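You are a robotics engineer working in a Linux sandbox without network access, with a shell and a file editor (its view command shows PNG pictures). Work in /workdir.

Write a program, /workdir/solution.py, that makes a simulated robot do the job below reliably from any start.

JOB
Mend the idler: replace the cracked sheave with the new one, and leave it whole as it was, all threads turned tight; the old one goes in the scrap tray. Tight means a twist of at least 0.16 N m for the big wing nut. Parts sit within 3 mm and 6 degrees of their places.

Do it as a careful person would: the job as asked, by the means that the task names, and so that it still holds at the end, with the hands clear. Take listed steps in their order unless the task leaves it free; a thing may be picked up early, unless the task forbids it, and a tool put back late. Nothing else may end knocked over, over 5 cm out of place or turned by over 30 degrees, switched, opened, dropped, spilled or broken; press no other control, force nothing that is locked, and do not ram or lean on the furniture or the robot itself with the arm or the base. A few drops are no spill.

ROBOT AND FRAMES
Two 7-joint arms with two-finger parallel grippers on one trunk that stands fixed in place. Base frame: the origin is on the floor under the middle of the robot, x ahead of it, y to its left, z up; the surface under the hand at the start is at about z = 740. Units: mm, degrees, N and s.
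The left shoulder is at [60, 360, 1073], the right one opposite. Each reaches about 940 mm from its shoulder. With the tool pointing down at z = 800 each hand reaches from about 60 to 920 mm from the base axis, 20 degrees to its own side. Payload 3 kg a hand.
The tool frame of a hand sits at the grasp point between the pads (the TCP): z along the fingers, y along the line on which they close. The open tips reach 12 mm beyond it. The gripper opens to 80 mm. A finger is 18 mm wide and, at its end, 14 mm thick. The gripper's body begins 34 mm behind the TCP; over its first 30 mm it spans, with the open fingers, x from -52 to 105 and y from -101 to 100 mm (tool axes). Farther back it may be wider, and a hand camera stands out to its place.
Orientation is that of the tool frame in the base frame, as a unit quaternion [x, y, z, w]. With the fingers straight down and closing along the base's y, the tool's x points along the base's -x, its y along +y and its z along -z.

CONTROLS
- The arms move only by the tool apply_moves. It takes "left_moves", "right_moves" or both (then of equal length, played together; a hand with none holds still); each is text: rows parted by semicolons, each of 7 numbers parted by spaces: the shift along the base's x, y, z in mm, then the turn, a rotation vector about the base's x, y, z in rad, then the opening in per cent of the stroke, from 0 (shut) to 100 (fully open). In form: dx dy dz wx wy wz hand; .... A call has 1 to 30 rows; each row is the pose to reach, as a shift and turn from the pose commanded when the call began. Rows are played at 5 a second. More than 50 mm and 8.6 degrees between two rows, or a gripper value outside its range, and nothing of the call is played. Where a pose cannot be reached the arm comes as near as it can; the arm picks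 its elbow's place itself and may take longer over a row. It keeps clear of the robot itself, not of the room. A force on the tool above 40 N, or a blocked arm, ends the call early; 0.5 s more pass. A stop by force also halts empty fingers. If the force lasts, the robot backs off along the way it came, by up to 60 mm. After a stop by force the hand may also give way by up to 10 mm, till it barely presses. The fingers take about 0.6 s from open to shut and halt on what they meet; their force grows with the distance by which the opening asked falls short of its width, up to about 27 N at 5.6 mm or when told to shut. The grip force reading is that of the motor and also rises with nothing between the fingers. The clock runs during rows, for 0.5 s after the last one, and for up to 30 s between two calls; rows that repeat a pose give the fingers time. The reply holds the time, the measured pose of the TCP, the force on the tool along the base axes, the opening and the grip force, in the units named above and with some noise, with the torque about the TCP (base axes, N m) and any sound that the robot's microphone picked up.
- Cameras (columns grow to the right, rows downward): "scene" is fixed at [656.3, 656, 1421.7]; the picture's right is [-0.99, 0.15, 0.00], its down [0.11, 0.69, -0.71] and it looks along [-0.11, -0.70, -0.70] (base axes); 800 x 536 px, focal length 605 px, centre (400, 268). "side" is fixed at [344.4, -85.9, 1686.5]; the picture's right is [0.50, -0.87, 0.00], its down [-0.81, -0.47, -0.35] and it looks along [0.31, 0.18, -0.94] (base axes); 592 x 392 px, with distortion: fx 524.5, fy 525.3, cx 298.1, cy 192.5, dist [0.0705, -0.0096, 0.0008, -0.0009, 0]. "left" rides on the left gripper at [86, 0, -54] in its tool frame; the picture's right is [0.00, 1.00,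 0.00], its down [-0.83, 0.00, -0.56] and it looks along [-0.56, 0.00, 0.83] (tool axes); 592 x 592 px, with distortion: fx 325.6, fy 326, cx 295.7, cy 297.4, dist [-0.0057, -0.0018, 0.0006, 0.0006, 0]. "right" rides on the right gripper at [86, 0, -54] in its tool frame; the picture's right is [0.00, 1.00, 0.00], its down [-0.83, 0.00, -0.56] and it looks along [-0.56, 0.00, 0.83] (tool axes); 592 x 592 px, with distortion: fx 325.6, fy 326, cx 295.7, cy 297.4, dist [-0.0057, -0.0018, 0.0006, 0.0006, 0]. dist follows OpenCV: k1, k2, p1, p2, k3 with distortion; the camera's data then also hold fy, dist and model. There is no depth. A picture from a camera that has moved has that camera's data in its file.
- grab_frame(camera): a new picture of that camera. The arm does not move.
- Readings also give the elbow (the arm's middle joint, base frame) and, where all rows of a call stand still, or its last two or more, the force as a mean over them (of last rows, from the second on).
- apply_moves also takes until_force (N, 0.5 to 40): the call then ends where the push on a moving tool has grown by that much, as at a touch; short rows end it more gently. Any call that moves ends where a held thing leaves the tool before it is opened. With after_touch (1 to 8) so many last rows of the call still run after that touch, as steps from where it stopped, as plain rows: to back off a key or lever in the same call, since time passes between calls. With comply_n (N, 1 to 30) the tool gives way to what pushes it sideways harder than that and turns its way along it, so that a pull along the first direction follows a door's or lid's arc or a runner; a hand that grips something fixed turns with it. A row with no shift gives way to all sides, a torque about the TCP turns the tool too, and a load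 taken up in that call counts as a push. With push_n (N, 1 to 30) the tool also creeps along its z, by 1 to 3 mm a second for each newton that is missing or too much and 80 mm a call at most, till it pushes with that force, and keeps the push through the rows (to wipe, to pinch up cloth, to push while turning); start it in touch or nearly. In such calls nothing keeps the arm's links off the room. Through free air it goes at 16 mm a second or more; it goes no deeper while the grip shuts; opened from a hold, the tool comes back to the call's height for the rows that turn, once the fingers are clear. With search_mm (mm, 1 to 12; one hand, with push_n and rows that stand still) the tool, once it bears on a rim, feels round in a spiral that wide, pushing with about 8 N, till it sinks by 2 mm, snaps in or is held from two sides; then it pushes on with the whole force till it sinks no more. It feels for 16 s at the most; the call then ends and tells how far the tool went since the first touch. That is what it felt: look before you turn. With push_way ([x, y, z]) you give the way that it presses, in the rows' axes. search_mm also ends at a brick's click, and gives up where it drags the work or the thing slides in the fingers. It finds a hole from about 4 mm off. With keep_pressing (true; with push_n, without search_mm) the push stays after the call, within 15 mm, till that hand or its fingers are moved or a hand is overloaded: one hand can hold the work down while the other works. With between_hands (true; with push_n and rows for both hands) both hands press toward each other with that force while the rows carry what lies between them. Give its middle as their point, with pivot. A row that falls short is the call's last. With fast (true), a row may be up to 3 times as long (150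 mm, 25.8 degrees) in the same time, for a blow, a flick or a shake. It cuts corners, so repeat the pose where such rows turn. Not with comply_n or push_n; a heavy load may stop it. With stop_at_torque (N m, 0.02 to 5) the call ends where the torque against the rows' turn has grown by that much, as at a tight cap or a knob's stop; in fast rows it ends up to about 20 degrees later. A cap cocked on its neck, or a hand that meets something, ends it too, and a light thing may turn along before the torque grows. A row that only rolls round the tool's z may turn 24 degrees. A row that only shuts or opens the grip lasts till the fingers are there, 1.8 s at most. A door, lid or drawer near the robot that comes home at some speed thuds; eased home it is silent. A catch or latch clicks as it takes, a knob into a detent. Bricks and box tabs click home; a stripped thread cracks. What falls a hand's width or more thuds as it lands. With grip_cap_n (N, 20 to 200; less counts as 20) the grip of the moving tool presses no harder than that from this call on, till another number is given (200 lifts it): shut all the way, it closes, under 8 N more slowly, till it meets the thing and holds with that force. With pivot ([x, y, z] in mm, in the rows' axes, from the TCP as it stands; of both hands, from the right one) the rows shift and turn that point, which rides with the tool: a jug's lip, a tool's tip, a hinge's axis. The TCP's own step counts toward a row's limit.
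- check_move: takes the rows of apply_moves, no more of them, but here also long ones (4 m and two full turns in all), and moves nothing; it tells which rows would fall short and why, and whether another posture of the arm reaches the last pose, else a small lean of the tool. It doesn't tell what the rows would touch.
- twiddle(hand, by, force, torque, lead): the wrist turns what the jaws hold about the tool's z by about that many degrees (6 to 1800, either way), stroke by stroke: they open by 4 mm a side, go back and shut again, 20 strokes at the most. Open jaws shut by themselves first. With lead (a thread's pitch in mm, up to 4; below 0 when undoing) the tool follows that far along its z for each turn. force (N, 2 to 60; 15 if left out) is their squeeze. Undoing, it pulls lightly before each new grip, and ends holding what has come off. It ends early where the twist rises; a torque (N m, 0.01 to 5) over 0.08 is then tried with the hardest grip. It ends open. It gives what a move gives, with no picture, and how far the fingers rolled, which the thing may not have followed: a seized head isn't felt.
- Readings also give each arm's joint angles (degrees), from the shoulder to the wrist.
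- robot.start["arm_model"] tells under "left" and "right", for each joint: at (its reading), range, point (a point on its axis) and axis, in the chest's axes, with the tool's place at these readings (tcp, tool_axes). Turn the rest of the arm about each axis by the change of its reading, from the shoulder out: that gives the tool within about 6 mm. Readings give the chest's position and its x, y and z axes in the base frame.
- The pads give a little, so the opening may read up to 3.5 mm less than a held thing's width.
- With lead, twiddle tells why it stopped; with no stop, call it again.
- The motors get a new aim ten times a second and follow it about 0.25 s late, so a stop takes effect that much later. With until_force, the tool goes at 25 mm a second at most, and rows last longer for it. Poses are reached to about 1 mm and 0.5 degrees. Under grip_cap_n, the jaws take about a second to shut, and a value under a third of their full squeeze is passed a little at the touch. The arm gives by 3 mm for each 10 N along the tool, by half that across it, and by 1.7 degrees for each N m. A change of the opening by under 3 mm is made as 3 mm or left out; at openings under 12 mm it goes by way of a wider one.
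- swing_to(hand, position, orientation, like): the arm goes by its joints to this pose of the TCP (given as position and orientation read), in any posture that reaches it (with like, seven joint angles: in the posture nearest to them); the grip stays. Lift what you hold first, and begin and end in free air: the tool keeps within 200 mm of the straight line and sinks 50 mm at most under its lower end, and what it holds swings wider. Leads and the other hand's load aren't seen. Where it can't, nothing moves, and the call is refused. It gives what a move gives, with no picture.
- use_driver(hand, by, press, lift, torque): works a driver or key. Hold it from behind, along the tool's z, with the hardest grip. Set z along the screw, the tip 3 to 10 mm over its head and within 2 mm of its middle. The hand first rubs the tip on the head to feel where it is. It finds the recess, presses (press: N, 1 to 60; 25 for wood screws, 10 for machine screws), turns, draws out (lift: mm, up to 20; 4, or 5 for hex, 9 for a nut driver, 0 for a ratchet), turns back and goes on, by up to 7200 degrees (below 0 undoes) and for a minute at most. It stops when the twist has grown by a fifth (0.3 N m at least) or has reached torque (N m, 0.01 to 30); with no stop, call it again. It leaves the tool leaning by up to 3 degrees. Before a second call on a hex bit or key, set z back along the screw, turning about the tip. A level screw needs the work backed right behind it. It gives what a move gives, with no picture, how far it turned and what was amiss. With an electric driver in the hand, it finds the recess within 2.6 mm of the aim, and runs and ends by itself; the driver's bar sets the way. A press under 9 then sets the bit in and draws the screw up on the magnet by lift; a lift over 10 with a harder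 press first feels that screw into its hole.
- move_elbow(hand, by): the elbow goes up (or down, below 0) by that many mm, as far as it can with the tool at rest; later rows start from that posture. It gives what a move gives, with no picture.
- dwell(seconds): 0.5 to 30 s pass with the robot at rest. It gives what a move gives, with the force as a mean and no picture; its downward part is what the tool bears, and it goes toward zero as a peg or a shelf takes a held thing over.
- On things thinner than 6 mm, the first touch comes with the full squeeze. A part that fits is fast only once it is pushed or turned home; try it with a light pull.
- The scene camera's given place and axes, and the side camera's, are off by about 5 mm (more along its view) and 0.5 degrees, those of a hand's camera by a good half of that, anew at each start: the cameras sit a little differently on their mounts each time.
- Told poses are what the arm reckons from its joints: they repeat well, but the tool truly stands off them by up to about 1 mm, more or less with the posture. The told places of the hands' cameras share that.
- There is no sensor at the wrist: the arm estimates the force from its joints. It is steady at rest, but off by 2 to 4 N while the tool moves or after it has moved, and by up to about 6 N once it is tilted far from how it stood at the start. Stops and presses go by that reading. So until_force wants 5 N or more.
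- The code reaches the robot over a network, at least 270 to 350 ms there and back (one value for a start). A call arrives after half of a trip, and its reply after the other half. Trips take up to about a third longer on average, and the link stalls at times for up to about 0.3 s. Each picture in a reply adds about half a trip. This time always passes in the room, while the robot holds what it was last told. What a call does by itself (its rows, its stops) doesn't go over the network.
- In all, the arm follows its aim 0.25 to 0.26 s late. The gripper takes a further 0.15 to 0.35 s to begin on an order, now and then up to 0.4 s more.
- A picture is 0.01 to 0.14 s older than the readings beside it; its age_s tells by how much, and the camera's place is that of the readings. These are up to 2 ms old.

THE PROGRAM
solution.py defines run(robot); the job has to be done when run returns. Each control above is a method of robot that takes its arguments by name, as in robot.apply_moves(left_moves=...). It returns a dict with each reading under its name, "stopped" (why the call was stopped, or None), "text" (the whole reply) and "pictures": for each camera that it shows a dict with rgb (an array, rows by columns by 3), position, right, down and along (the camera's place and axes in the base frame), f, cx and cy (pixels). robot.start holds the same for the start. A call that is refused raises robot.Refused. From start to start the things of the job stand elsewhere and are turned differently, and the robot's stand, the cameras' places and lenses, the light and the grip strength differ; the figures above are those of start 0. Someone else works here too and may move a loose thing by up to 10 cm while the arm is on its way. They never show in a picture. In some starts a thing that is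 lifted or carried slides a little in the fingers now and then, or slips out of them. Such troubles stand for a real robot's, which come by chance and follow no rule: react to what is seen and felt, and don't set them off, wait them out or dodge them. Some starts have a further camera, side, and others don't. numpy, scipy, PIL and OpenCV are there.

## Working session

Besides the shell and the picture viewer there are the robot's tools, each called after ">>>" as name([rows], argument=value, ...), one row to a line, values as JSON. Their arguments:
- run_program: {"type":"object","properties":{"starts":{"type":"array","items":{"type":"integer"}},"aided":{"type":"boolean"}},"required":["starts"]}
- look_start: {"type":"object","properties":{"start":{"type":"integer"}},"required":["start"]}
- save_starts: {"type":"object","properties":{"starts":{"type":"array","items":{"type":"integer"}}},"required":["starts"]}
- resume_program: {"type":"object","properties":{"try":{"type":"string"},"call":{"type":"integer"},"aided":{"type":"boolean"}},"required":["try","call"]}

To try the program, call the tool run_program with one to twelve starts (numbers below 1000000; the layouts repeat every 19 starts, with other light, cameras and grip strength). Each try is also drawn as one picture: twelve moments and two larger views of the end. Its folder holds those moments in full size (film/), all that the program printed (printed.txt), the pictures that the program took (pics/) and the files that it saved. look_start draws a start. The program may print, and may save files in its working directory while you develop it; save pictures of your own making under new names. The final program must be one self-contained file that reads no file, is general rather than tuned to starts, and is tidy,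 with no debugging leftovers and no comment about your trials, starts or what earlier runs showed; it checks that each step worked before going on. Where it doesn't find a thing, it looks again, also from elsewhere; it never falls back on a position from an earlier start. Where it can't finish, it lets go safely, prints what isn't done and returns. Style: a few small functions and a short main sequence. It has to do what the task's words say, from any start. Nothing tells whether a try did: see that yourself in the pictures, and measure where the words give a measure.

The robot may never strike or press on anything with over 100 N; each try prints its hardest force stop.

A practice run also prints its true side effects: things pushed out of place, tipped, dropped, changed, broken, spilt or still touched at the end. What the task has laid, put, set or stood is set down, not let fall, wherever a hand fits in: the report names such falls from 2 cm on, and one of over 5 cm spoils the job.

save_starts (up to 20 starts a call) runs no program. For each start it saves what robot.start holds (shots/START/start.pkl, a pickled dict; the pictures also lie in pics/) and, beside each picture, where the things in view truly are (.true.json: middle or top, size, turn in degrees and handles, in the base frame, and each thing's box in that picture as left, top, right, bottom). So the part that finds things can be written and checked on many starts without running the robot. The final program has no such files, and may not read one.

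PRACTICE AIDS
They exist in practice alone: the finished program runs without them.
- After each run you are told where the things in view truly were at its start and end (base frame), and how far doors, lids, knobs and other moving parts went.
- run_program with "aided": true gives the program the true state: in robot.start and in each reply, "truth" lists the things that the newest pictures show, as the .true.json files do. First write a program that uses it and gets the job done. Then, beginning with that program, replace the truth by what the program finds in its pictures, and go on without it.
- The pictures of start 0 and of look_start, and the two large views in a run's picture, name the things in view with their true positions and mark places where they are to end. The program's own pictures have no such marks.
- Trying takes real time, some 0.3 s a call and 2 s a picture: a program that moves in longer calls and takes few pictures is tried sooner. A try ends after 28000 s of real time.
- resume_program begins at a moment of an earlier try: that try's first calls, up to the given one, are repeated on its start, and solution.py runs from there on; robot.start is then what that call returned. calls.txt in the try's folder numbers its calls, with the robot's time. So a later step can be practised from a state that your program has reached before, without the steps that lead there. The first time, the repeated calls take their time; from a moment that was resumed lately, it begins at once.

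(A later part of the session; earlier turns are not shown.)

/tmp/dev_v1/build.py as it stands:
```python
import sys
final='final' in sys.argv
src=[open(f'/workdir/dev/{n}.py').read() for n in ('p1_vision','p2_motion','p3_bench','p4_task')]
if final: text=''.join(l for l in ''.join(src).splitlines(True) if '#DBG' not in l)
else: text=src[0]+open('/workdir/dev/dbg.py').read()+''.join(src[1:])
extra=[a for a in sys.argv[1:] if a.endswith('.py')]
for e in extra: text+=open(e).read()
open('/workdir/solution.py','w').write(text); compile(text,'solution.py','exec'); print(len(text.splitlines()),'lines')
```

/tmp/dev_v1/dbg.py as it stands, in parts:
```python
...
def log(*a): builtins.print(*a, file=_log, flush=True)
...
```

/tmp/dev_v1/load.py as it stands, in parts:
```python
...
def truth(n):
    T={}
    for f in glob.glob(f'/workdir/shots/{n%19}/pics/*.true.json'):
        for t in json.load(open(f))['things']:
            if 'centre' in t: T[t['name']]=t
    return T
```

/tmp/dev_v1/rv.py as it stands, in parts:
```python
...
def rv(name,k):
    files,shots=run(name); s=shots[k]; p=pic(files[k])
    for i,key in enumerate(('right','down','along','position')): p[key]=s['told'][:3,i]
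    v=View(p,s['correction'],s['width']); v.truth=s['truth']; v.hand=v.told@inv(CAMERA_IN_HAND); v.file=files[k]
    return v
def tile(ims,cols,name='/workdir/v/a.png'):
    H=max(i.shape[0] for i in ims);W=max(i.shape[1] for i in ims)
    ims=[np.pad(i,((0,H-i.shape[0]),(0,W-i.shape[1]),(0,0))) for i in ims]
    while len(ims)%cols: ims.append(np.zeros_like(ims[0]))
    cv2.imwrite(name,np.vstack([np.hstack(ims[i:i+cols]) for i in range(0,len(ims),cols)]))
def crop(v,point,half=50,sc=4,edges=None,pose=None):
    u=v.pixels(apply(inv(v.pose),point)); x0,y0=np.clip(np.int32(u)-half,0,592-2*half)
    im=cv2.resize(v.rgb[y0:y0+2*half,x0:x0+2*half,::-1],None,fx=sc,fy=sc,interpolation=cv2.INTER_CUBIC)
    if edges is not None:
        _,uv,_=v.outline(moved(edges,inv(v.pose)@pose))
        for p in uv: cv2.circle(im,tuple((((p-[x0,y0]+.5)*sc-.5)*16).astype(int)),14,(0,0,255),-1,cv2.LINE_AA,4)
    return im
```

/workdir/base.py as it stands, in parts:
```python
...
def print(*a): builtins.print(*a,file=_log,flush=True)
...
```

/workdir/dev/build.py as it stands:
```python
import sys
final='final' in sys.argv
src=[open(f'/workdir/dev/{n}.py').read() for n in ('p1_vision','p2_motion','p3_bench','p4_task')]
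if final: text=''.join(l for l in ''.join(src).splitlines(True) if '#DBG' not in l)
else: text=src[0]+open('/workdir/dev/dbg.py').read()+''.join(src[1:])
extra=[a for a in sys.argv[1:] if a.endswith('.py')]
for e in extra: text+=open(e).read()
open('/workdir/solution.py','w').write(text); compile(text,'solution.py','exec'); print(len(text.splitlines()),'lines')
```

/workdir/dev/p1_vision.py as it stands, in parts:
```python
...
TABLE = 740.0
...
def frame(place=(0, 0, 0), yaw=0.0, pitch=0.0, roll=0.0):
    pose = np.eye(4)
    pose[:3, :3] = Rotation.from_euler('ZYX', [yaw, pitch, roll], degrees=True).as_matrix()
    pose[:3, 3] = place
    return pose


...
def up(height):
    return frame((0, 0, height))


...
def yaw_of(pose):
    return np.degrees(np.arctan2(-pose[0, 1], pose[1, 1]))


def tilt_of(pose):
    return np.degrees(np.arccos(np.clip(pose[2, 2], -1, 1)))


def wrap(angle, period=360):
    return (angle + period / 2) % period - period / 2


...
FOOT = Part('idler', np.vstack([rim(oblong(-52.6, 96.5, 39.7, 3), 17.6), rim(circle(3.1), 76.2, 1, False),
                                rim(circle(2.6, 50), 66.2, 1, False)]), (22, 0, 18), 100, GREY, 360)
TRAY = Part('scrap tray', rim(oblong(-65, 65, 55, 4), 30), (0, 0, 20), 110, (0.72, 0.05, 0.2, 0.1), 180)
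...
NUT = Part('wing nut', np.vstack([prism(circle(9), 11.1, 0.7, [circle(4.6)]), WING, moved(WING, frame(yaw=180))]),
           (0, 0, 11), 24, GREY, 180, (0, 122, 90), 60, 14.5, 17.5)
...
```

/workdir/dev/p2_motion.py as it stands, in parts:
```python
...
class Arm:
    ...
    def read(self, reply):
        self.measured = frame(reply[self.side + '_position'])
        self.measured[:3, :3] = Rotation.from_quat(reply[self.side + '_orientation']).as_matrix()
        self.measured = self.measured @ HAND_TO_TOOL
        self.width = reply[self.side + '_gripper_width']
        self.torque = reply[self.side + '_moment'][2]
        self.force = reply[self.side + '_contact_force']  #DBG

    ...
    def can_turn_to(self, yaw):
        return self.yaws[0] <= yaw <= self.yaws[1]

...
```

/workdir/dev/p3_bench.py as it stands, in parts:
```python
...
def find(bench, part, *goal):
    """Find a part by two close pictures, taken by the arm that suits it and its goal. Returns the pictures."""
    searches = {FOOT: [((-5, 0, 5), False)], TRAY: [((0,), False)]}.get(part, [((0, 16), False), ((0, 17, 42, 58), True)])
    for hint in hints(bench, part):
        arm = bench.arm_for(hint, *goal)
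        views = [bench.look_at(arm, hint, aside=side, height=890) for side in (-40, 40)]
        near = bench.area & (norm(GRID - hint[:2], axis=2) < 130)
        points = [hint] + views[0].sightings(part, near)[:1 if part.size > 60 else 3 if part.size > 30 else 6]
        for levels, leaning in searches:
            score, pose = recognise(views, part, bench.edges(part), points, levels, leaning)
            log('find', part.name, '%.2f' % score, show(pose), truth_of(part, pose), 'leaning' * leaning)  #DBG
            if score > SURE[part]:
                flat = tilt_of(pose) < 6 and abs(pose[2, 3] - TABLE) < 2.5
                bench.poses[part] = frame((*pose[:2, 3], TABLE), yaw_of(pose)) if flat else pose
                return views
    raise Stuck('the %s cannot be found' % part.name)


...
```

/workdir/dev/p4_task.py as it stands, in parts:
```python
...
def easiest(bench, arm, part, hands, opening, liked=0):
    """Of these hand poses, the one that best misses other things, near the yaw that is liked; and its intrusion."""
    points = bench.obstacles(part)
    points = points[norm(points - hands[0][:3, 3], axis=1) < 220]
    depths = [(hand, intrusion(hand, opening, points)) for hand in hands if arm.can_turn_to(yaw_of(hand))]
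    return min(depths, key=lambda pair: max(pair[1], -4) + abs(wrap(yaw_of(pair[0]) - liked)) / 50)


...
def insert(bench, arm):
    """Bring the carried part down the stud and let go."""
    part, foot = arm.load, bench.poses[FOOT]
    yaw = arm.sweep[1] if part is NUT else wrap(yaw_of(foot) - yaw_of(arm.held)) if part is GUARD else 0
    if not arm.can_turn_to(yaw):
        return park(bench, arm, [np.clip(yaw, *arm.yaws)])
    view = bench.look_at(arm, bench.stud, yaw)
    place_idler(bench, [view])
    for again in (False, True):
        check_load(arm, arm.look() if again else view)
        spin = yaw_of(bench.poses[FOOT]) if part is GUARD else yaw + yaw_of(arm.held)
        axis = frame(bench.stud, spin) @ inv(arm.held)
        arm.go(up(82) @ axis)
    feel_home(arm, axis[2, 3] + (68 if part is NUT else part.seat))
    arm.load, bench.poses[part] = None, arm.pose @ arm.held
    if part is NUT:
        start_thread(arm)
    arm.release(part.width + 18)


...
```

```bash
cd /workdir; python3 - <<'EOF'
import re
p='dev/p4_task.py'; s=open(p).read()
old=s[s.index("    part, foot = arm.load, bench.poses[FOOT]\n    yaw = arm.sweep[1] if part is NUT"):s.index("    if not arm.can_turn_to(yaw):\n        return park")]
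new='''    part = arm.load
    if part.period:
        yaw = arm.sweep[1] if part is NUT else wrap(yaw_of(bench.poses[FOOT]) - yaw_of(arm.held))
    else:
        hands = [frame(bench.stud, yaw) @ up(part.seat + part.grip) for yaw in range(-90, 91, 10)]
        yaw = yaw_of(easiest(bench, arm, part, hands, part.width + 18)[0])
'''
s=s.replace(old,new); open(p,'w').write(s)
p='dev/p3_bench.py'; s=open(p).read()
s=s.replace("""    searches = {FOOT: [((-5, 0, 5), False)], TRAY: [((0,), False)]}.get(part, [((0, 16), False), ((0, 17, 42, 58), True)])
""","""    big = part in (FOOT, TRAY)
    searches = [((-5, 0, 5), False)] if big else [((0, 16), False), ((0, 17, 42, 58), True)]
""")
s=s.replace("[:1 if part.size > 60 else 3 if part.size > 30 else 6]","[:1 if big else 3 if part.size > 30 else 6]")
s=s.replace("flat = tilt_of(pose) < 6 and abs(pose[2, 3] - TABLE) < 2.5","flat = big or tilt_of(pose) < 6 and abs(pose[2, 3] - TABLE) < 2.5")
open(p,'w').write(s)
EOF
cat > dev/x2.py <<'EOF'

# practice only: let carried parts fall at random moments
_rng = None; _fuse = [None]; _drops = [0]
_lift0, _run0 = lift, run
P_DROP, MAX_DROPS = 0.55, 5
def lift(bench, arm, part, held):
    _fuse[0] = int(_rng.integers(4, 18)) if _drops[0] < MAX_DROPS and _rng.random() < P_DROP else None
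    _lift0(bench, arm, part, held)
class _Robot:
    def __init__(self, robot): self.r = robot; self.start = robot.start; self.Refused = robot.Refused
    def grab_frame(self, **k): return self.r.grab_frame(**k)
    def apply_moves(self, **k):
        key = [n for n in k if n.endswith('_moves')][0]; rows = k[key].split(';')
        if len(k) > 1 or float(rows[0].split()[-1]) > 0: _fuse[0] = None
        if _fuse[0] is not None:
            if _fuse[0] < len(rows):
                n = _fuse[0]; _fuse[0] = None; _drops[0] += 1
                rows = rows[:n + 3]; last = rows[-1]
                rows = rows[:n] + [' '.join(r.split()[:6] + ['100']) for r in rows[n:] + [last] * 3] + [last] * 6
                log('DROP at row', n)
                reply = dict(self.r.apply_moves(**{key: ';'.join(rows[:30])})); reply['stopped'] = 'left the tool'
                return reply
            _fuse[0] -= len(rows) + 2; _fuse[0] = max(_fuse[0], 0)
        return self.r.apply_moves(**k)
def run(robot):
    global _rng
    _rng = np.random.default_rng(int(robot.start['pictures']['left']['rgb'].sum()))
    _run0(_Robot(robot))
EOF
python3 dev/build.py dev/x2.py
```

```text
1103 lines
```

>>> run_program(starts=[11,12,13,14,15,16], aided=true)

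```text
start 11: the program ran to its end; ended at 665 s after 316 calls; force stops 0; side effects: idler cracked was dropped, not set down; picture: runs/017_start11/film.png
truly, at the start (base frame, mm): idler foot middle [591.0, -40.0, 778.0], turned -128.0 degrees; sheave middle [663.0, -181.0, 749.0], turned 63.0 degrees; yellow cable guard middle [589.0, -43.0, 796.0], turned -128.0 degrees; big wing nut middle [605.0, -23.0, 811.0], turned -128.0 degrees; cracked sheave middle [605.0, -23.0, 773.0], turned -128.0 degrees; scrap tray top [700.0, 205.0, 744.0], turned -90.0 degrees; scrap tray middle [700.0, 205.0, 755.0], turned -90.0 degrees; sheave board middle [705.0, -260.0, 748.0], turned -88.0 degrees; duster middle [774.0, 579.0, 760.0], its own corners [[704.0, 493.0, 741.0], [802.0, 536.0, 741.0], [869.0, 698.0, 758.0], [751.0, 512.0, 798.0]], 27% lying open
truly, at the end (base frame, mm): idler foot middle [590.0, -40.0, 778.0], turned -128.0 degrees; sheave middle [603.0, -22.0, 773.0], turned 94.0 degrees; yellow cable guard middle [588.0, -41.0, 796.0], turned -127.0 degrees; big wing nut middle [603.0, -22.0, 811.0], turned -126.0 degrees; cracked sheave middle [719.0, 203.0, 753.0], turned -128.0 degrees; scrap tray top [700.0, 205.0, 744.0], turned -90.0 degrees; sheave board middle [707.0, -259.0, 748.0], turned -90.0 degrees; scrap tray middle [700.0, 205.0, 755.0], turned -90.0 degrees; duster middle [774.0, 579.0, 760.0], its own corners [[704.0, 493.0, 741.0], [802.0, 536.0, 741.0], [869.0, 698.0, 758.0], [751.0, 512.0, 798.0]], 27% lying open
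scrap the cracked sheave: the cracked sheave slipped out; trying again
fit the spacer: the spacer slipped out; trying again
fit the cable guard: the cable guard slipped out; trying again
fit the wing nut: the wing nut slipped out; trying again
The idler is mended.

start 12: the program ran to its end; ended at 822 s after 380 calls; force stops 0; side effects: none; picture: runs/017_start12/film.png
truly, at the start (base frame, mm): idler foot middle [740.0, 93.0, 778.0], turned -139.0 degrees; sheave middle [746.0, -114.0, 759.0], turned -13.0 degrees; idler spacer middle [757.0, 108.0, 787.0], turned -139.0 degrees; yellow cable guard middle [738.0, 91.0, 796.0], turned -139.0 degrees; big wing nut middle [757.0, 108.0, 811.0], turned -139.0 degrees; cracked sheave middle [757.0, 108.0, 773.0], turned -139.0 degrees; scrap tray top [642.0, 388.0, 744.0], turned -93.0 degrees; sheave board middle [690.0, -96.0, 748.0], turned -66.0 degrees; scrap tray middle [642.0, 388.0, 755.0], turned -93.0 degrees; idler leaflet middle [915.0, 169.0, 885.0], turned -88.0 degrees
truly, at the end (base frame, mm): idler foot middle [740.0, 94.0, 778.0], turned -139.0 degrees; sheave middle [757.0, 108.0, 773.0], turned -10.0 degrees; yellow cable guard middle [738.0, 92.0, 796.0], turned -139.0 degrees; big wing nut middle [756.0, 108.0, 811.0], turned 57.0 degrees; cracked sheave middle [642.0, 388.0, 753.0], turned -142.0 degrees; scrap tray top [642.0, 388.0, 744.0], turned -93.0 degrees; scrap tray middle [642.0, 388.0, 755.0], turned -93.0 degrees
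take off the cable guard: the cable guard slipped out; trying again
take off the cable guard: the cable guard had to be drawn clear first; trying again
take off the cable guard: the cable guard slipped out; trying again
take off the spacer: the spacer slipped out; trying again
fit the cable guard: the cable guard is not where it was; trying again
fit the cable guard: the cable guard slipped out; trying again
fit the cable guard: the cable guard slipped out; trying again
fit the cable guard: the cable guard had to be drawn clear first; trying again
fit the cable guard: the cable guard had to be drawn clear first; trying again
fit the cable guard: the cable guard had to be drawn clear first; trying again
The idler is mended.

start 13: the program ran to its end; ended at 839 s after 399 calls; force stops 0; side effects: none; picture: runs/017_start13/film.png
truly, at the start (base frame, mm): idler foot middle [704.0, -6.0, 778.0], turned -117.0 degrees; sheave middle [667.0, -231.0, 759.0], turned -51.0 degrees; idler spacer middle [714.0, 13.0, 787.0], turned -117.0 degrees; yellow cable guard middle [702.0, -9.0, 796.0], turned -117.0 degrees; big wing nut middle [714.0, 13.0, 811.0], turned -117.0 degrees; cracked sheave middle [714.0, 13.0, 773.0], turned -117.0 degrees; scrap tray top [650.0, 255.0, 744.0], turned -90.0 degrees; scrap tray middle [650.0, 255.0, 755.0], turned -90.0 degrees; sheave board middle [709.0, -209.0, 748.0], turned -128.0 degrees; idler leaflet middle [865.0, 98.0, 885.0], turned -89.0 degrees
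truly, at the end (base frame, mm): idler foot middle [703.0, -7.0, 778.0], turned -117.0 degrees; sheave middle [714.0, 13.0, 773.0], turned -49.0 degrees; yellow cable guard middle [702.0, -10.0, 796.0], turned -117.0 degrees; big wing nut middle [713.0, 13.0, 811.0], turned -82.0 degrees; cracked sheave middle [650.0, 254.0, 753.0], turned -117.0 degrees; scrap tray top [650.0, 255.0, 744.0], turned -90.0 degrees; scrap tray middle [650.0, 255.0, 755.0], turned -90.0 degrees; duster middle [724.0, 629.0, 760.0], its own corners [[654.0, 543.0, 741.0], [752.0, 586.0, 741.0], [819.0, 748.0, 758.0], [701.0, 562.0, 798.0]], 27% lying open; sheave board middle [709.0, -210.0, 748.0], turned -128.0 degrees
unscrew the wing nut: the wing nut slipped out; trying again
take off the wing nut: the wing nut is not where it was; trying again
take off the wing nut: the wing nut is not where it was; trying again
take off the wing nut: the wing nut slipped out; trying again
take off the cable guard: the cable guard slipped out; trying again
take off the cable guard: the cable guard had to be drawn clear first; trying again
take off the cable guard: the cable guard slipped out; trying again
take off the spacer: the spacer slipped out; trying again
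take off the spacer: the spacer had to be drawn clear first; trying again
take off the spacer: the spacer slipped out; trying again
take off the spacer: the spacer had to be drawn clear first; trying again
The idler is mended.

start 14: the program ran to its end; ended at 725 s after 330 calls; force stops 0; side effects: idler cracked was dropped, not set down; picture: runs/017_start14/film.png
truly, at the start (base frame, mm): idler foot middle [710.0, 15.0, 778.0], turned -103.0 degrees; sheave middle [689.0, -229.0, 749.0], turned -65.0 degrees; idler spacer middle [715.0, 37.0, 787.0], turned -103.0 degrees; yellow cable guard middle [710.0, 12.0, 796.0], turned -103.0 degrees; big wing nut middle [715.0, 37.0, 811.0], turned -103.0 degrees; cracked sheave middle [715.0, 37.0, 773.0], turned -103.0 degrees; scrap tray top [650.0, 255.0, 744.0], turned -90.0 degrees; scrap tray middle [650.0, 255.0, 755.0], turned -90.0 degrees; sheave board middle [660.0, -153.0, 748.0], turned -70.0 degrees; idler leaflet middle [865.0, 64.0, 885.0], turned -89.0 degrees
truly, at the end (base frame, mm): idler foot middle [710.0, 15.0, 778.0], turned -103.0 degrees; sheave middle [715.0, 36.0, 773.0], turned -56.0 degrees; idler spacer middle [715.0, 37.0, 787.0], turned -125.0 degrees; yellow cable guard middle [710.0, 12.0, 796.0], turned -103.0 degrees; big wing nut middle [715.0, 37.0, 811.0], turned 49.0 degrees; cracked sheave middle [673.0, 267.0, 753.0], turned -113.0 degrees; scrap tray top [650.0, 255.0, 744.0], turned -90.0 degrees; scrap tray middle [650.0, 255.0, 755.0], turned -90.0 degrees; duster middle [724.0, 629.0, 760.0], its own corners [[654.0, 543.0, 741.0], [752.0, 586.0, 741.0], [819.0, 748.0, 758.0], [701.0, 562.0, 798.0]], 27% lying open; sheave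 board middle [660.0, -153.0, 748.0], turned -70.0 degrees
truly, parts that move: brown box front wall turns from 90 (shut) to 0 (open) degrees: -0 at the start, -0 to -0 on the way, -0 at the end; brown box right front ear turns from 90 (shut) to 0 (open) degrees: -0 at the start, -0 to -0 on the way, -0 at the end
take off the cable guard: the cable guard slipped out; trying again
take off the cable guard: the cable guard had to be drawn clear first; trying again
take off the spacer: the spacer slipped out; trying again
scrap the cracked sheave: the cracked sheave slipped out; trying again
fit the new sheave: the new sheave is not where it was; trying again
fit the spacer: the spacer slipped out; trying again
fit the spacer: the spacer slipped out; trying again
The idler is mended.

start 15: the program ran to its end; ended at 892 s after 449 calls; force stops 0; side effects: none; picture: runs/017_start15/film.png
truly, at the start (base frame, mm): idler foot middle [662.0, 124.0, 778.0], turned -128.0 degrees; sheave middle [630.0, -47.0, 759.0], turned -119.0 degrees; idler spacer middle [675.0, 141.0, 787.0], turned -128.0 degrees; yellow cable guard middle [660.0, 121.0, 796.0], turned -128.0 degrees; big wing nut middle [675.0, 141.0, 811.0], turned -128.0 degrees; cracked sheave middle [675.0, 141.0, 773.0], turned -128.0 degrees; scrap tray top [650.0, 355.0, 744.0], turned -90.0 degrees; sheave board middle [664.0, -80.0, 748.0], turned -92.0 degrees; scrap tray middle [650.0, 355.0, 755.0], turned -90.0 degrees
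truly, at the end (base frame, mm): idler foot middle [661.0, 124.0, 778.0], turned -129.0 degrees; sheave middle [675.0, 141.0, 773.0], turned -120.0 degrees; yellow cable guard middle [659.0, 122.0, 796.0], turned -129.0 degrees; big wing nut middle [675.0, 141.0, 811.0], turned 42.0 degrees; cracked sheave middle [649.0, 355.0, 753.0], turned -128.0 degrees; scrap tray top [650.0, 355.0, 744.0], turned -90.0 degrees; scrap tray middle [650.0, 355.0, 755.0], turned -90.0 degrees
truly, parts that move: brown box right front ear turns from 90 (shut) to 0 (open) degrees: -0 at the start, -0 to -0 on the way, -0 at the end; brown box right side turns from 90 (shut) to 0 (open) degrees: 0 at the start, 0 to 0 on the way, 0 at the end; brown box right back ear turns from 90 (shut) to 0 (open) degrees: 0 at the start, 0 to 0 on the way, 0 at the end; brown box front wall turns from 90 (shut) to 0 (open) degrees: -0 at the start, -0 to -0 on the way, -0 at the end; brown box wall top turns from 90 (shut) to 0 (open) degrees: -0 at the start, -0 to -0 on the way, -0 at the end; brown box inner wall turns from 90 (shut) to 0 (open) degrees: 0 at the start, 0 to 0 on the way, 0 at the end
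unscrew the wing nut: the wing nut slipped out; trying again
take off the wing nut: the wing nut slipped out; trying again
take off the wing nut: the wing nut had to be drawn clear first; trying again
take off the wing nut: the jaws missed the wing nut; trying again
take off the wing nut: the wing nut had to be drawn clear first; trying again
take off the cable guard: the cable guard slipped out; trying again
take off the cable guard: the cable guard had to be drawn clear first; trying again
take off the cable guard: the cable guard slipped out; trying again
fit the spacer: the spacer is not where it was; trying again
fit the spacer: the spacer slipped out; trying again
fit the spacer: the jaws missed the spacer; trying again
fit the spacer: the spacer had to be drawn clear first; trying again
fit the spacer: the spacer slipped out; trying again
fit the wing nut: the wing nut slipped out; trying again
fit the wing nut: the jaws missed the wing nut; trying again
fit the wing nut: the wing nut had to be drawn clear first; trying again
fit the wing nut: the wing nut is not where it was; trying again
fit the wing nut: the jaws missed the wing nut; trying again
fit the wing nut: the wing nut had to be drawn clear first; trying again
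The idler is mended.

start 16: the program ran to its end; ended at 768 s after 366 calls; force stops 0; side effects: idler cracked was dropped, not set down; picture: runs/017_start16/film.png
truly, at the start (base frame, mm): idler foot middle [604.0, -12.0, 778.0], turned -70.0 degrees; sheave middle [780.0, -194.0, 749.0], turned 39.0 degrees; idler spacer middle [596.0, 9.0, 787.0], turned -70.0 degrees; yellow cable guard middle [605.0, -14.0, 796.0], turned -70.0 degrees; big wing nut middle [596.0, 9.0, 811.0], turned -70.0 degrees; cracked sheave middle [596.0, 9.0, 773.0], turned -70.0 degrees; scrap tray top [700.0, 255.0, 744.0], turned -90.0 degrees; sheave board middle [673.0, -185.0, 748.0], turned -68.0 degrees; scrap tray middle [700.0, 255.0, 755.0], turned -90.0 degrees
truly, at the end (base frame, mm): idler foot middle [604.0, -12.0, 778.0], turned -70.0 degrees; sheave middle [596.0, 9.0, 773.0], turned 169.0 degrees; yellow cable guard middle [605.0, -14.0, 796.0], turned -70.0 degrees; big wing nut middle [596.0, 9.0, 811.0], turned 46.0 degrees; cracked sheave middle [710.0, 256.0, 753.0], turned -60.0 degrees; scrap tray top [700.0, 255.0, 744.0], turned -90.0 degrees; scrap tray middle [700.0, 255.0, 755.0], turned -90.0 degrees; sheave board middle [673.0, -185.0, 748.0], turned -68.0 degrees
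take off the spacer: the spacer slipped out; trying again
scrap the cracked sheave: the cracked sheave slipped out; trying again
fit the new sheave: the new sheave slipped out; trying again
fit the new sheave: the new sheave is not where it was; trying again
fit the new sheave: the new sheave slipped out; trying again
fit the new sheave: the new sheave slipped out; trying again
The idler is mended.
```

```bash
cd /workdir; grep -v '^  go\|^  pic\|^idler\|^find idler\|^==\|^calib\|^corr' runs/017_start15/log.txt | cut -c1-135 | grep -v '^in hand'
```

```text
  hint idler 0.37 [674.9 142.0 740.0 y-130.0 t0.0,0.0]
on stud wing nut 0.49 [-0.0 0.0 60.3 y-0.0 t0.3,-0.4]
set down wing nut [514.0 170.0 754.5 y-0.0 t0.0,0.0] intrusion -6.5
DROP at row 4
SETBACK the wing nut slipped out
find wing nut 0.48 [585.5 156.3 738.6 y175.7 t0.4,0.2] err [ 0.59 -0.63 -1.41] tyaw -4.0 ttilt 0 
find wing nut 0.58 [585.8 156.2 738.8 y-4.2 t-0.4,0.4] err [ 0.7  -0.69 -1.21] tyaw -4.0 ttilt 0 
grip wing nut [585.8 156.2 754.5 y-4.2 t0.0,0.0] intrusion -5.2
pick wing nut 0.61 [585.2 156.8 740.0 y-4.3 t0.0,0.0] err [ 0.22 -0.18  0.  ] tyaw -4.0 ttilt 0
SETBACK the wing nut slipped out
find wing nut 0.59 [581.3 151.6 750.0 y109.9 t2.6,-85.9]DOWN err [-0.25 -0.34  0.35] tyaw 3.0 ttilt 90 
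grip wing nut [581.7 142.2 755.6 y-87.4 t-0.9,20.0] intrusion 8.3
drag wing nut [581.8 140.7 770.9 y-0.1 t0.0,0.0] intrusion -7.1 way [-0.5   0.87  0.  ]
SETBACK the wing nut had to be drawn clear first
find wing nut 0.56 [553.0 202.4 750.2 y110.6 t3.7,-84.6]DOWN err [ 0.73 -0.57  0.51] tyaw 3.0 ttilt 90 
grip wing nut [553.6 193.0 755.7 y-86.3 t-1.3,20.0] intrusion -4.4
pick wing nut 0.33 [553.5 203.0 749.0 y108.1 t3.3,-85.2]DOWN err [ 1.09  0.06 -0.64] tyaw 3.0 ttilt 90
SETBACK the jaws missed the wing nut
find wing nut 0.49 [567.8 194.7 748.7 y-60.3 t26.2,-63.8] err [ 0.68 -0.13 -0.15] tyaw 26.0 ttilt 90 
grip wing nut [572.0 186.3 755.4 y-63.8 t-8.7,17.9] intrusion -4.0
drag wing nut [572.7 184.9 769.8 y-0.3 t0.0,-0.0] intrusion -21.8 way [-0.64  0.77  0.  ]
SETBACK the wing nut had to be drawn clear first
on stud cable guard 0.84 [0.0 0.2 51.9 y-0.3 t-0.9,-0.3]
grip cable guard [660.3 120.2 805.3 y52.0 t0.3,0.9] intrusion -18.6
pick cable guard 0.78 [675.8 139.6 791.9 y-128.0 t0.3,0.9] err [ 0.43 -0.99  0.28] tyaw -128.0 ttilt 1
set down cable guard [508.0 104.0 753.0 y52.3 t-0.0,0.0] intrusion -5.0
DROP at row 0
SETBACK the cable guard slipped out
find cable guard 0.91 [603.5 147.7 740.9 y-131.6 t-1.4,1.4] err [-73.23   8.05 -51.1 ] tyaw -128.0 ttilt 1 
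grip cable guard [586.9 129.0 753.0 y48.4 t0.0,0.0] intrusion 13.9
drag cable guard [586.9 129.0 759.7 y-11.6 t0.0,-0.0] intrusion -5.8 way [-0.98  0.17  0.  ]
SETBACK the cable guard had to be drawn clear first
find cable guard 0.93 [545.3 157.4 740.9 y-131.4 t-0.3,1.4] err [-0.27 -0.27  1.26] tyaw -131.0 ttilt 180 
grip cable guard [528.8 138.6 753.0 y48.6 t0.0,0.0] intrusion -5.0
pick cable guard 0.93 [545.3 157.7 740.0 y-131.4 t0.0,0.0] err [-0.21 -0.01  0.  ] tyaw -131.0 ttilt 180
set down cable guard [510.0 92.0 753.0 y52.3 t0.0,0.0] intrusion -5.0
DROP at row 0
SETBACK the cable guard slipped out
on stud spacer 0.60 [-0.1 0.4 41.3 y0.0 t1.3,0.2]
grip spacer [676.0 139.6 795.3 y0.0 t-0.6,-1.1] intrusion -13.0
pick spacer 0.55 [676.1 140.4 781.3 y-128.1 t-0.6,-1.1] err [ 1.01 -0.71 -0.7 ] tyaw -128.0 ttilt 0
set down spacer [544.0 0.0 754.0 y0.0 t-0.0,-0.0] intrusion -6.0
  hint scrap tray 0.79 [649.9 351.0 740.0 y90.0 t0.0,0.0]
find scrap tray 0.86 [650.3 354.1 739.3 y90.1 t0.0,0.0] err [ 0.26 -0.89 -0.68] tyaw -90.0 ttilt 0 
on stud cracked sheave 0.72 [-0.3 0.4 23.4 y-0.0 t0.7,-0.9]
grip cracked sheave [675.6 140.2 784.4 y0.0 t-1.2,-0.0] intrusion -2.1
pick cracked sheave 0.58 [676.0 140.7 763.4 y-127.9 t-1.2,-0.0] err [ 0.83 -0.28 -0.6 ] tyaw -128.0 ttilt 0
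tray 0.81
set down cracked sheave [649.7 354.4 765.0 y0.1 t0.0,0.0] intrusion -3.0
find scrap tray 0.85 [649.9 354.2 739.6 y90.0 t0.0,0.0] err [-0.12 -0.85 -0.44] tyaw -90.0 ttilt 0 
find cracked sheave 0.86 [649.8 354.4 744.3 y-0.0 t-0.9,0.1] err [ 0.65 -0.56  0.25] tyaw -128.0 ttilt 0 
  hint new sheave 0.69 [635.4 -56.1 740.0 y-0.0 t0.0,0.0]
find new sheave 0.92 [630.8 -48.3 749.7 y-0.0 t-0.4,0.1] err [ 0.73 -1.3  -0.31] tyaw -119.0 ttilt 0 
grip new sheave [630.6 -48.3 770.7 y-0.0 t-0.4,0.1] intrusion -8.6
pick new sheave 0.91 [631.0 -48.2 749.7 y0.0 t-0.4,0.1] err [ 0.9  -1.16 -0.31] tyaw -119.0 ttilt 0
on stud new sheave 0.77 [-0.1 0.2 23.8 y-0.0 t0.5,-0.9]
find spacer 0.88 [544.2 -0.1 739.8 y0.1 t-1.3,-1.5] err [ 0.12 -1.28 -0.24] tyaw -130.0 ttilt 0 
grip spacer [544.2 -0.1 754.0 y-0.0 t0.0,0.0] intrusion -6.0
pick spacer -0.00 [544.2 -0.2 740.0 y0.1 t0.0,0.0] err [-15.8  -70.18   0.  ] tyaw -126.0 ttilt 0
SETBACK the spacer is not where it was
find spacer 0.86 [560.4 69.2 738.7 y0.0 t-1.4,0.1] err [ 0.29 -0.8  -1.31] tyaw -126.0 ttilt 0 
grip spacer [560.4 69.2 754.0 y-20.0 t0.0,0.0] intrusion -5.6
pick spacer 0.84 [559.9 69.5 740.0 y-0.0 t0.0,0.0] err [-0.06 -0.52  0.  ] tyaw -126.0 ttilt 0
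DROP at row 4
SETBACK the spacer slipped out
find spacer 0.90 [550.3 73.7 739.4 y0.4 t-6.2,-6.2] err [ 0.74 -0.82 -0.63] tyaw -126.0 ttilt 0 
grip spacer [548.8 72.2 753.3 y-30.2 t-6.2,-6.2] intrusion -0.2
pick spacer 0.74 [550.7 73.9 739.5 y0.4 t-6.2,-6.2] err [ 1.14 -0.64 -0.57] tyaw -126.0 ttilt 0
SETBACK the jaws missed the spacer
find spacer 0.89 [549.7 73.2 739.5 y0.0 t-1.3,-1.5] err [ 0.62 -0.88 -0.51] tyaw -126.0 ttilt 0 
grip spacer [549.7 73.2 754.0 y-40.0 t0.0,0.0] intrusion -2.9
drag spacer [549.7 73.2 761.3 y0.0 t0.0,0.0] intrusion 0.7 way [-0.17 -0.98  0.  ]
SETBACK the spacer had to be drawn clear first
find spacer 0.87 [541.8 23.2 738.8 y0.0 t-0.6,-0.6] err [ 0.79 -0.88 -1.23] tyaw -127.0 ttilt 0 
grip spacer [541.8 23.2 754.0 y-0.0 t0.0,0.0] intrusion -6.0
pick spacer 0.86 [541.4 23.4 740.0 y-0.0 t0.0,0.0] err [ 0.41 -0.59  0.  ] tyaw -127.0 ttilt 0
DROP at row 0
SETBACK the spacer slipped out
find spacer 0.90 [566.6 38.1 739.4 y-0.0 t0.4,-0.8] err [ 0.66 -0.98 -0.61] tyaw -130.0 ttilt 0 
grip spacer [566.6 38.1 754.0 y-0.0 t0.0,0.0] intrusion -5.9
pick spacer 0.82 [566.5 38.6 740.0 y0.0 t0.0,0.0] err [ 0.5 -0.4  0. ] tyaw -130.0 ttilt 0
on stud spacer 0.44 [0.3 -0.0 41.8 y-0.0 t0.3,-0.0]
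find cable guard 0.93 [526.1 123.2 740.4 y-128.0 t-1.2,2.2] err [ 0.59 -1.36  0.86] tyaw -128.0 ttilt 180 
grip cable guard [510.7 103.5 753.0 y52.0 t0.0,0.0] intrusion -5.0
pick cable guard 0.93 [525.5 123.7 740.0 y-127.9 t0.0,0.0] err [ 0.15 -1.05  0.  ] tyaw -128.0 ttilt 180
on stud cable guard 0.84 [-0.0 0.2 51.2 y-0.2 t-1.0,-1.0]
find wing nut 0.51 [531.1 239.3 748.2 y-72.5 t25.5,-64.5]DOWN err [ 0.79 -0.64 -1.19] tyaw 26.0 ttilt 90 
grip wing nut [535.1 230.8 754.2 y-64.5 t-8.5,18.0] intrusion -3.2
pick wing nut 0.43 [530.7 239.6 748.3 y-71.5 t26.1,-63.9]DOWN err [ 0.55 -0.24 -1.07] tyaw 26.0 ttilt 90
set down wing nut [507.5 102.5 755.3 y70.0 t-6.7,-18.7] intrusion -4.0
SETBACK the wing nut slipped out
find wing nut 0.57 [459.3 214.5 748.2 y155.2 t-54.1,35.7] err [ 0.35 -1.11 -0.18] tyaw -126.0 ttilt 90 
grip wing nut [442.6 226.5 755.6 y-35.7 t-16.1,11.5] intrusion -4.2
pick wing nut 0.39 [459.1 215.2 747.5 y153.3 t-54.2,35.7] err [ 0.19 -0.43 -0.96] tyaw -126.0 ttilt 90
SETBACK the jaws missed the wing nut
find wing nut 0.56 [468.8 202.7 748.0 y102.5 t-12.9,77.1]DOWN err [ 1.29 -1.61 -1.04] tyaw -167.0 ttilt 90 
grip wing nut [464.1 222.7 754.4 y-77.1 t-4.4,19.5] intrusion -3.3
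drag wing nut [466.3 213.4 769.0 y2.5 t-0.0,0.0] intrusion -21.0 way [ 0.94 -0.34  0.  ]
SETBACK the wing nut had to be drawn clear first
find wing nut 0.47 [490.9 192.5 747.3 y-117.6 t-14.0,73.8] err [ 1.25  0.04 -0.22] tyaw -166.0 ttilt 90 
grip wing nut [485.9 212.3 755.8 y-75.9 t-4.8,19.4] intrusion -4.3
pick wing nut 0.27 [490.6 192.6 747.2 y-118.5 t-13.8,74.0] err [ 0.97  0.13 -0.34] tyaw -166.0 ttilt 90
SETBACK the wing nut is not where it was
find wing nut 0.50 [490.0 191.6 749.3 y-78.4 t-13.4,76.6] err [ 0.49 -0.71  0.41] tyaw -166.0 ttilt 90 
grip wing nut [485.3 211.6 755.9 y-76.6 t-4.6,19.4] intrusion -4.4
pick wing nut 0.44 [490.1 192.0 748.8 y-75.8 t-13.7,76.3]DOWN err [ 0.49 -0.28 -0.26] tyaw -166.0 ttilt 90
SETBACK the jaws missed the wing nut
find wing nut 0.53 [501.5 181.9 739.4 y110.4 t-0.1,-0.1] err [ 0.46 -1.15 -0.61] tyaw -70.0 ttilt 0 
grip wing nut [501.5 181.9 754.5 y-44.6 t0.0,0.0] intrusion -6.5
drag wing nut [501.5 181.9 774.3 y0.4 t-0.0,0.0] intrusion -26.3 way [0.94 0.34 0.  ]
SETBACK the wing nut had to be drawn clear first
find wing nut 0.53 [545.5 208.1 739.2 y109.8 t-0.3,0.7] err [ 0.46 -0.74 -0.81] tyaw -70.0 ttilt 0 
grip wing nut [545.5 208.1 754.5 y-45.2 t0.0,0.0] intrusion -6.5
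pick wing nut 0.45 [545.3 208.5 740.0 y110.1 t0.0,0.0] err [ 0.28 -0.47  0.  ] tyaw -70.0 ttilt 0
on stud wing nut 0.54 [-0.1 0.1 66.0 y172.8 t-0.8,0.7]
on stud wing nut 0.53 [-0.2 0.1 66.1 y173.2 t-0.1,1.0]
on stud wing nut 0.49 [-0.2 0.2 59.2 y170.6 t0.3,-0.2]
find scrap tray 0.85 [650.4 354.3 739.5 y90.0 t0.0,0.0] err [ 0.38 -0.71 -0.55] tyaw -90.0 ttilt 0 
find cracked sheave 0.85 [650.0 354.6 743.8 y0.0 t-1.5,-0.1] err [ 0.8  -0.42 -0.19] tyaw -128.0 ttilt 0 
```

```bash
cd /workdir; grep -B7 'SETBACK the jaws missed' runs/017_start15/log.txt | grep -v '^grip' | cut -c1-215
```

```text
  go l t234 [552.6 208.3 798.0 y-86.3 t-1.3,20.0] -> [551.9 208.7 798.2 y-86.1 t-1.5,20.2] w 62.1 F [-2.0, 1.7, -1.6] Mz 0.07  
  pic 24 l [552.0 208.4 797.7 y-86.0 t-1.6,20.3]
pick wing nut 0.33 [553.5 203.0 749.0 y108.1 t3.3,-85.2]DOWN err [ 1.09  0.06 -0.64] tyaw 3.0 ttilt 90
  go l t235 [553.4 202.0 777.1 y-86.7 t-1.4,20.4] -> [553.6 202.6 777.6 y-87.0 t-1.2,20.2] w 62.1 F [-2.0, 0.0, -0.9] Mz 0.05  
  go l t237 [554.0 193.7 754.6 y-86.7 t-1.4,20.4] -> [554.4 193.9 755.3 y-87.0 t-1.2,20.2] w 62.1 F [-3.2, -1.0, -1.3] Mz 0.12 {'until_force': 8} 
  go l t239 [554.0 193.7 754.6 y-86.7 t-1.4,20.4] -> [554.3 194.4 755.1 y-87.0 t-1.3,20.3] w 18.4 F [-1.4, 0.9, -2.0] Mz 0.04  
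SETBACK the jaws missed the wing nut
--
  go l t478 [543.9 67.4 797.7 y-30.2 t-6.2,-6.2] -> [544.5 67.5 797.4 y-29.9 t-6.5,-6.4] w 40.0 F [-2.8, -0.9, -1.4] Mz -0.14  
  pic 67 l [544.2 67.5 797.4 y-29.9 t-6.4,-6.4]
pick spacer 0.74 [550.7 73.9 739.5 y0.4 t-6.2,-6.2] err [ 1.14 -0.64 -0.57] tyaw -126.0 ttilt 0
  go l t479 [546.6 69.8 777.0 y-30.2 t-6.2,-6.2] -> [546.3 70.0 777.7 y-30.4 t-6.6,-6.3] w 40.0 F [-1.8, -0.5, -1.2] Mz -0.14  
  go l t482 [549.2 72.4 753.3 y-30.2 t-6.2,-6.2] -> [548.9 71.8 758.1 y-30.4 t-6.4,-6.3] w 40.0 F [-1.9, 1.7, 0.4] Mz -0.03 {'until_force': 8} stopped in row 6 (left hand): the force on the tool changed by as much a
  go l t483 [548.9 71.8 758.1 y-30.4 t-6.4,-6.3] -> [548.9 71.7 758.2 y-30.4 t-6.6,-6.3] w 21.3 F [-1.9, 1.7, 0.6] Mz -0.03  
SETBACK the jaws missed the spacer
--
  go l t612 [430.1 235.5 797.8 y-35.7 t-16.1,11.5] -> [429.9 235.7 797.8 y-35.9 t-16.5,11.5] w 62.1 F [-3.1, 0.9, -1.5] Mz -0.02  
  pic 92 l [430.0 235.4 797.7 y-35.9 t-16.6,11.5]
pick wing nut 0.39 [459.1 215.2 747.5 y153.3 t-54.2,35.7] err [ 0.19 -0.43 -0.96] tyaw -126.0 ttilt 90
  go l t614 [435.6 232.3 777.1 y-35.7 t-16.4,12.2] -> [436.1 232.7 777.0 y-36.0 t-16.0,12.3] w 62.1 F [-2.2, 0.0, -1.4] Mz 0.1  
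  go l t616 [442.4 227.2 754.7 y-35.7 t-16.4,12.2] -> [442.1 227.9 755.3 y-35.9 t-16.1,12.2] w 61.8 F [-2.7, 0.1, 0.5] Mz 0.04 {'until_force': 8} stopped in row 6 (left hand): the force on the tool changed by as muc
  go l t618 [442.1 227.9 755.3 y-35.9 t-16.1,12.2] -> [442.2 227.8 755.7 y-35.9 t-16.1,12.2] w 0.0 F [-1.8, -0.5, 0.3] Mz 0.06  
SETBACK the jaws missed the wing nut
--
  go l t659 [481.7 226.6 798.2 y-76.6 t-4.6,19.4] -> [482.5 226.5 798.2 y-76.4 t-4.7,19.4] w 62.1 F [-0.4, 0.9, -2.2] Mz -0.02  
  pic 100 l [482.4 226.1 797.9 y-76.3 t-4.7,19.4]
pick wing nut 0.44 [490.1 192.0 748.8 y-75.8 t-13.7,76.3]DOWN err [ 0.49 -0.28 -0.26] tyaw -166.0 ttilt 90
  go l t660 [483.4 220.3 777.6 y-76.3 t-4.5,20.0] -> [482.8 220.5 777.9 y-76.4 t-4.4,20.1] w 62.1 F [-2.5, -0.8, -2.3] Mz -0.01  
  go l t662 [485.2 212.1 755.2 y-76.3 t-4.5,20.0] -> [485.5 213.2 755.5 y-76.4 t-4.4,20.1] w 62.1 F [-1.7, -2.1, -2.5] Mz 0.04 {'until_force': 8} 
  go l t664 [485.2 212.1 755.2 y-76.3 t-4.5,20.0] -> [485.5 212.8 755.0 y-76.4 t-4.3,20.1] w 0.0 F [-2.1, -1.2, 0.3] Mz 0.04  
SETBACK the jaws missed the wing nut
```

```bash
cd /workdir; cat > /tmp/a.py <<'EOF'
from rv import *
ims=[]
for k in (22,23,24,25,26,90,91,92,98,99,100,101):
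    v=rv('017_start15',k); t=v.truth['big wing nut']; ims.append(crop(v,np.array(t['centre'],float),40,4))
    print(k,t['centre'],t['yaw'],t['tilt'],t.get('size'))
tile(ims,4)
EOF
PYTHONPATH=dev python3 /tmp/a.py
```

```text
Traceback (most recent call last):
  File "/tmp/a.py", line 1, in <module>
    from rv import *
  File "/workdir/dev/rv.py", line 1, in <module>
    import sys,glob,pickle,json,cv2,numpy as np
ModuleNotFoundError: No module named 'cv2'
```

View /workdir/v/a.png

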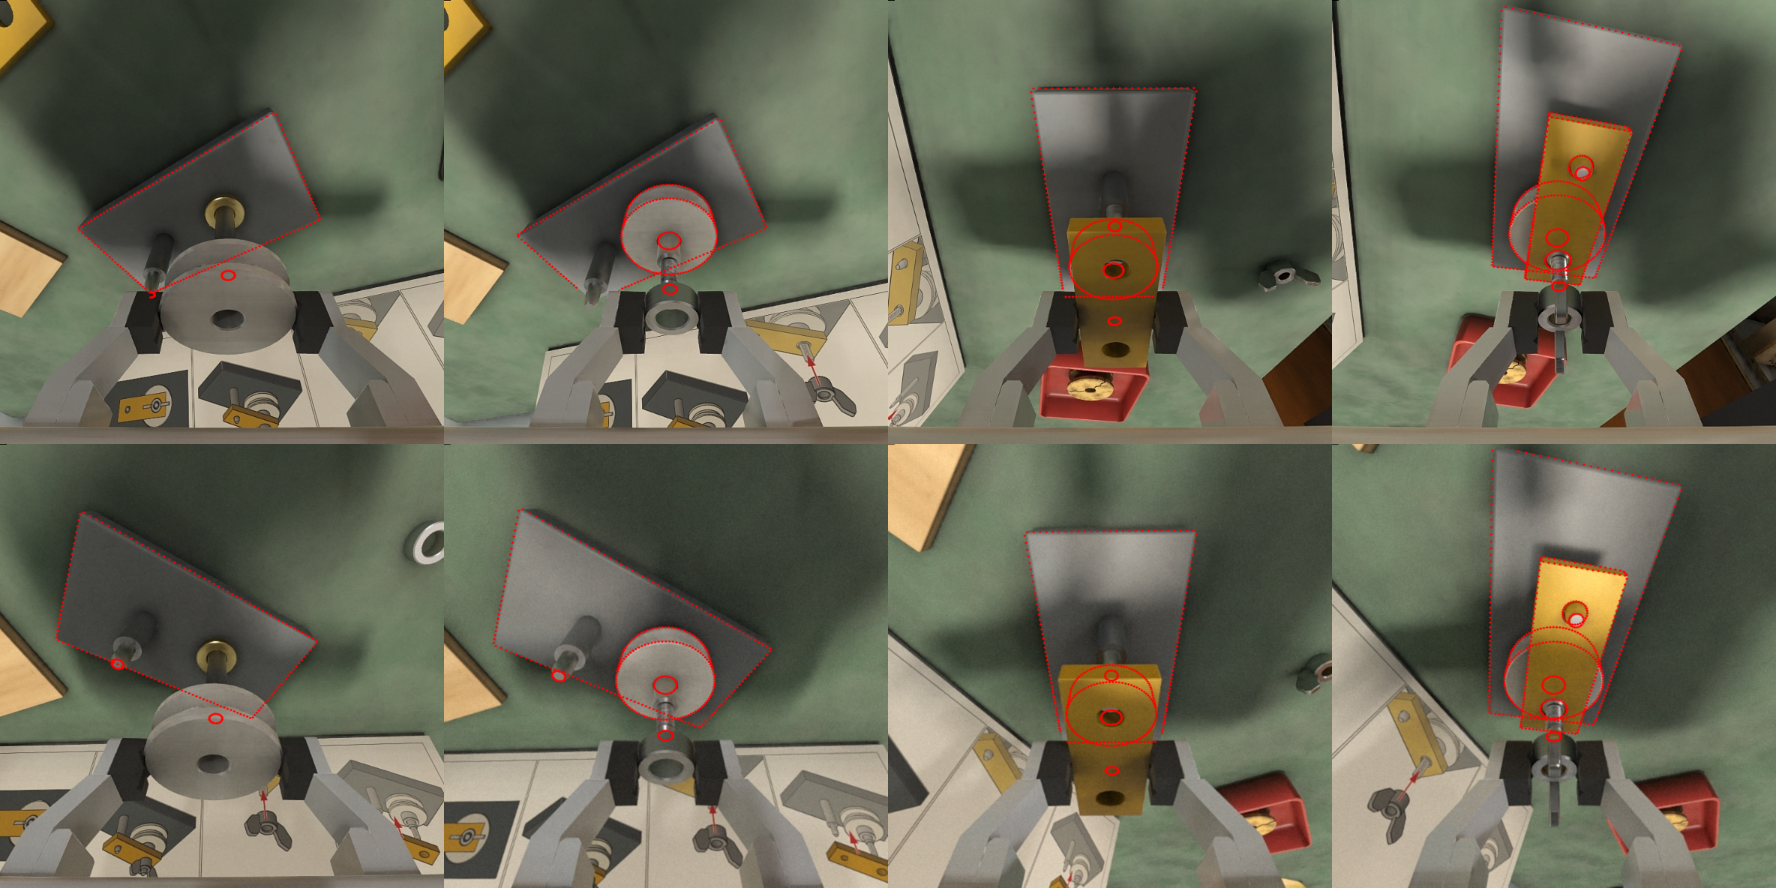

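```bash
cd /workdir; echo $PYTHONPATH; PYTHONPATH=$PYTHONPATH:/workdir/dev python3 /tmp/a.py
```

```text
22 [553.0, 192.0, 749.0] 3.0 90 [45.0, 18.0, 22.0]
23 [553.0, 192.0, 749.0] 3.0 90 [45.0, 18.0, 22.0]
24 [553.0, 192.0, 749.0] 3.0 90 [45.0, 18.0, 22.0]
25 [572.0, 185.0, 749.0] 26.0 90 [45.0, 18.0, 22.0]
26 [572.0, 185.0, 749.0] 26.0 90 [45.0, 18.0, 22.0]
90 [450.0, 222.0, 749.0] -126.0 90 [45.0, 18.0, 22.0]
91 [450.0, 222.0, 749.0] -126.0 90 [45.0, 18.0, 22.0]
92 [450.0, 222.0, 749.0] -126.0 90 [45.0, 18.0, 22.0]
98 [487.0, 203.0, 749.0] -166.0 90 [45.0, 18.0, 22.0]
99 [487.0, 203.0, 749.0] -166.0 90 [45.0, 18.0, 22.0]
100 [487.0, 203.0, 749.0] -166.0 90 [45.0, 18.0, 22.0]
101 [501.0, 183.0, 751.0] -70.0 0 [45.0, 18.0, 22.0]
```

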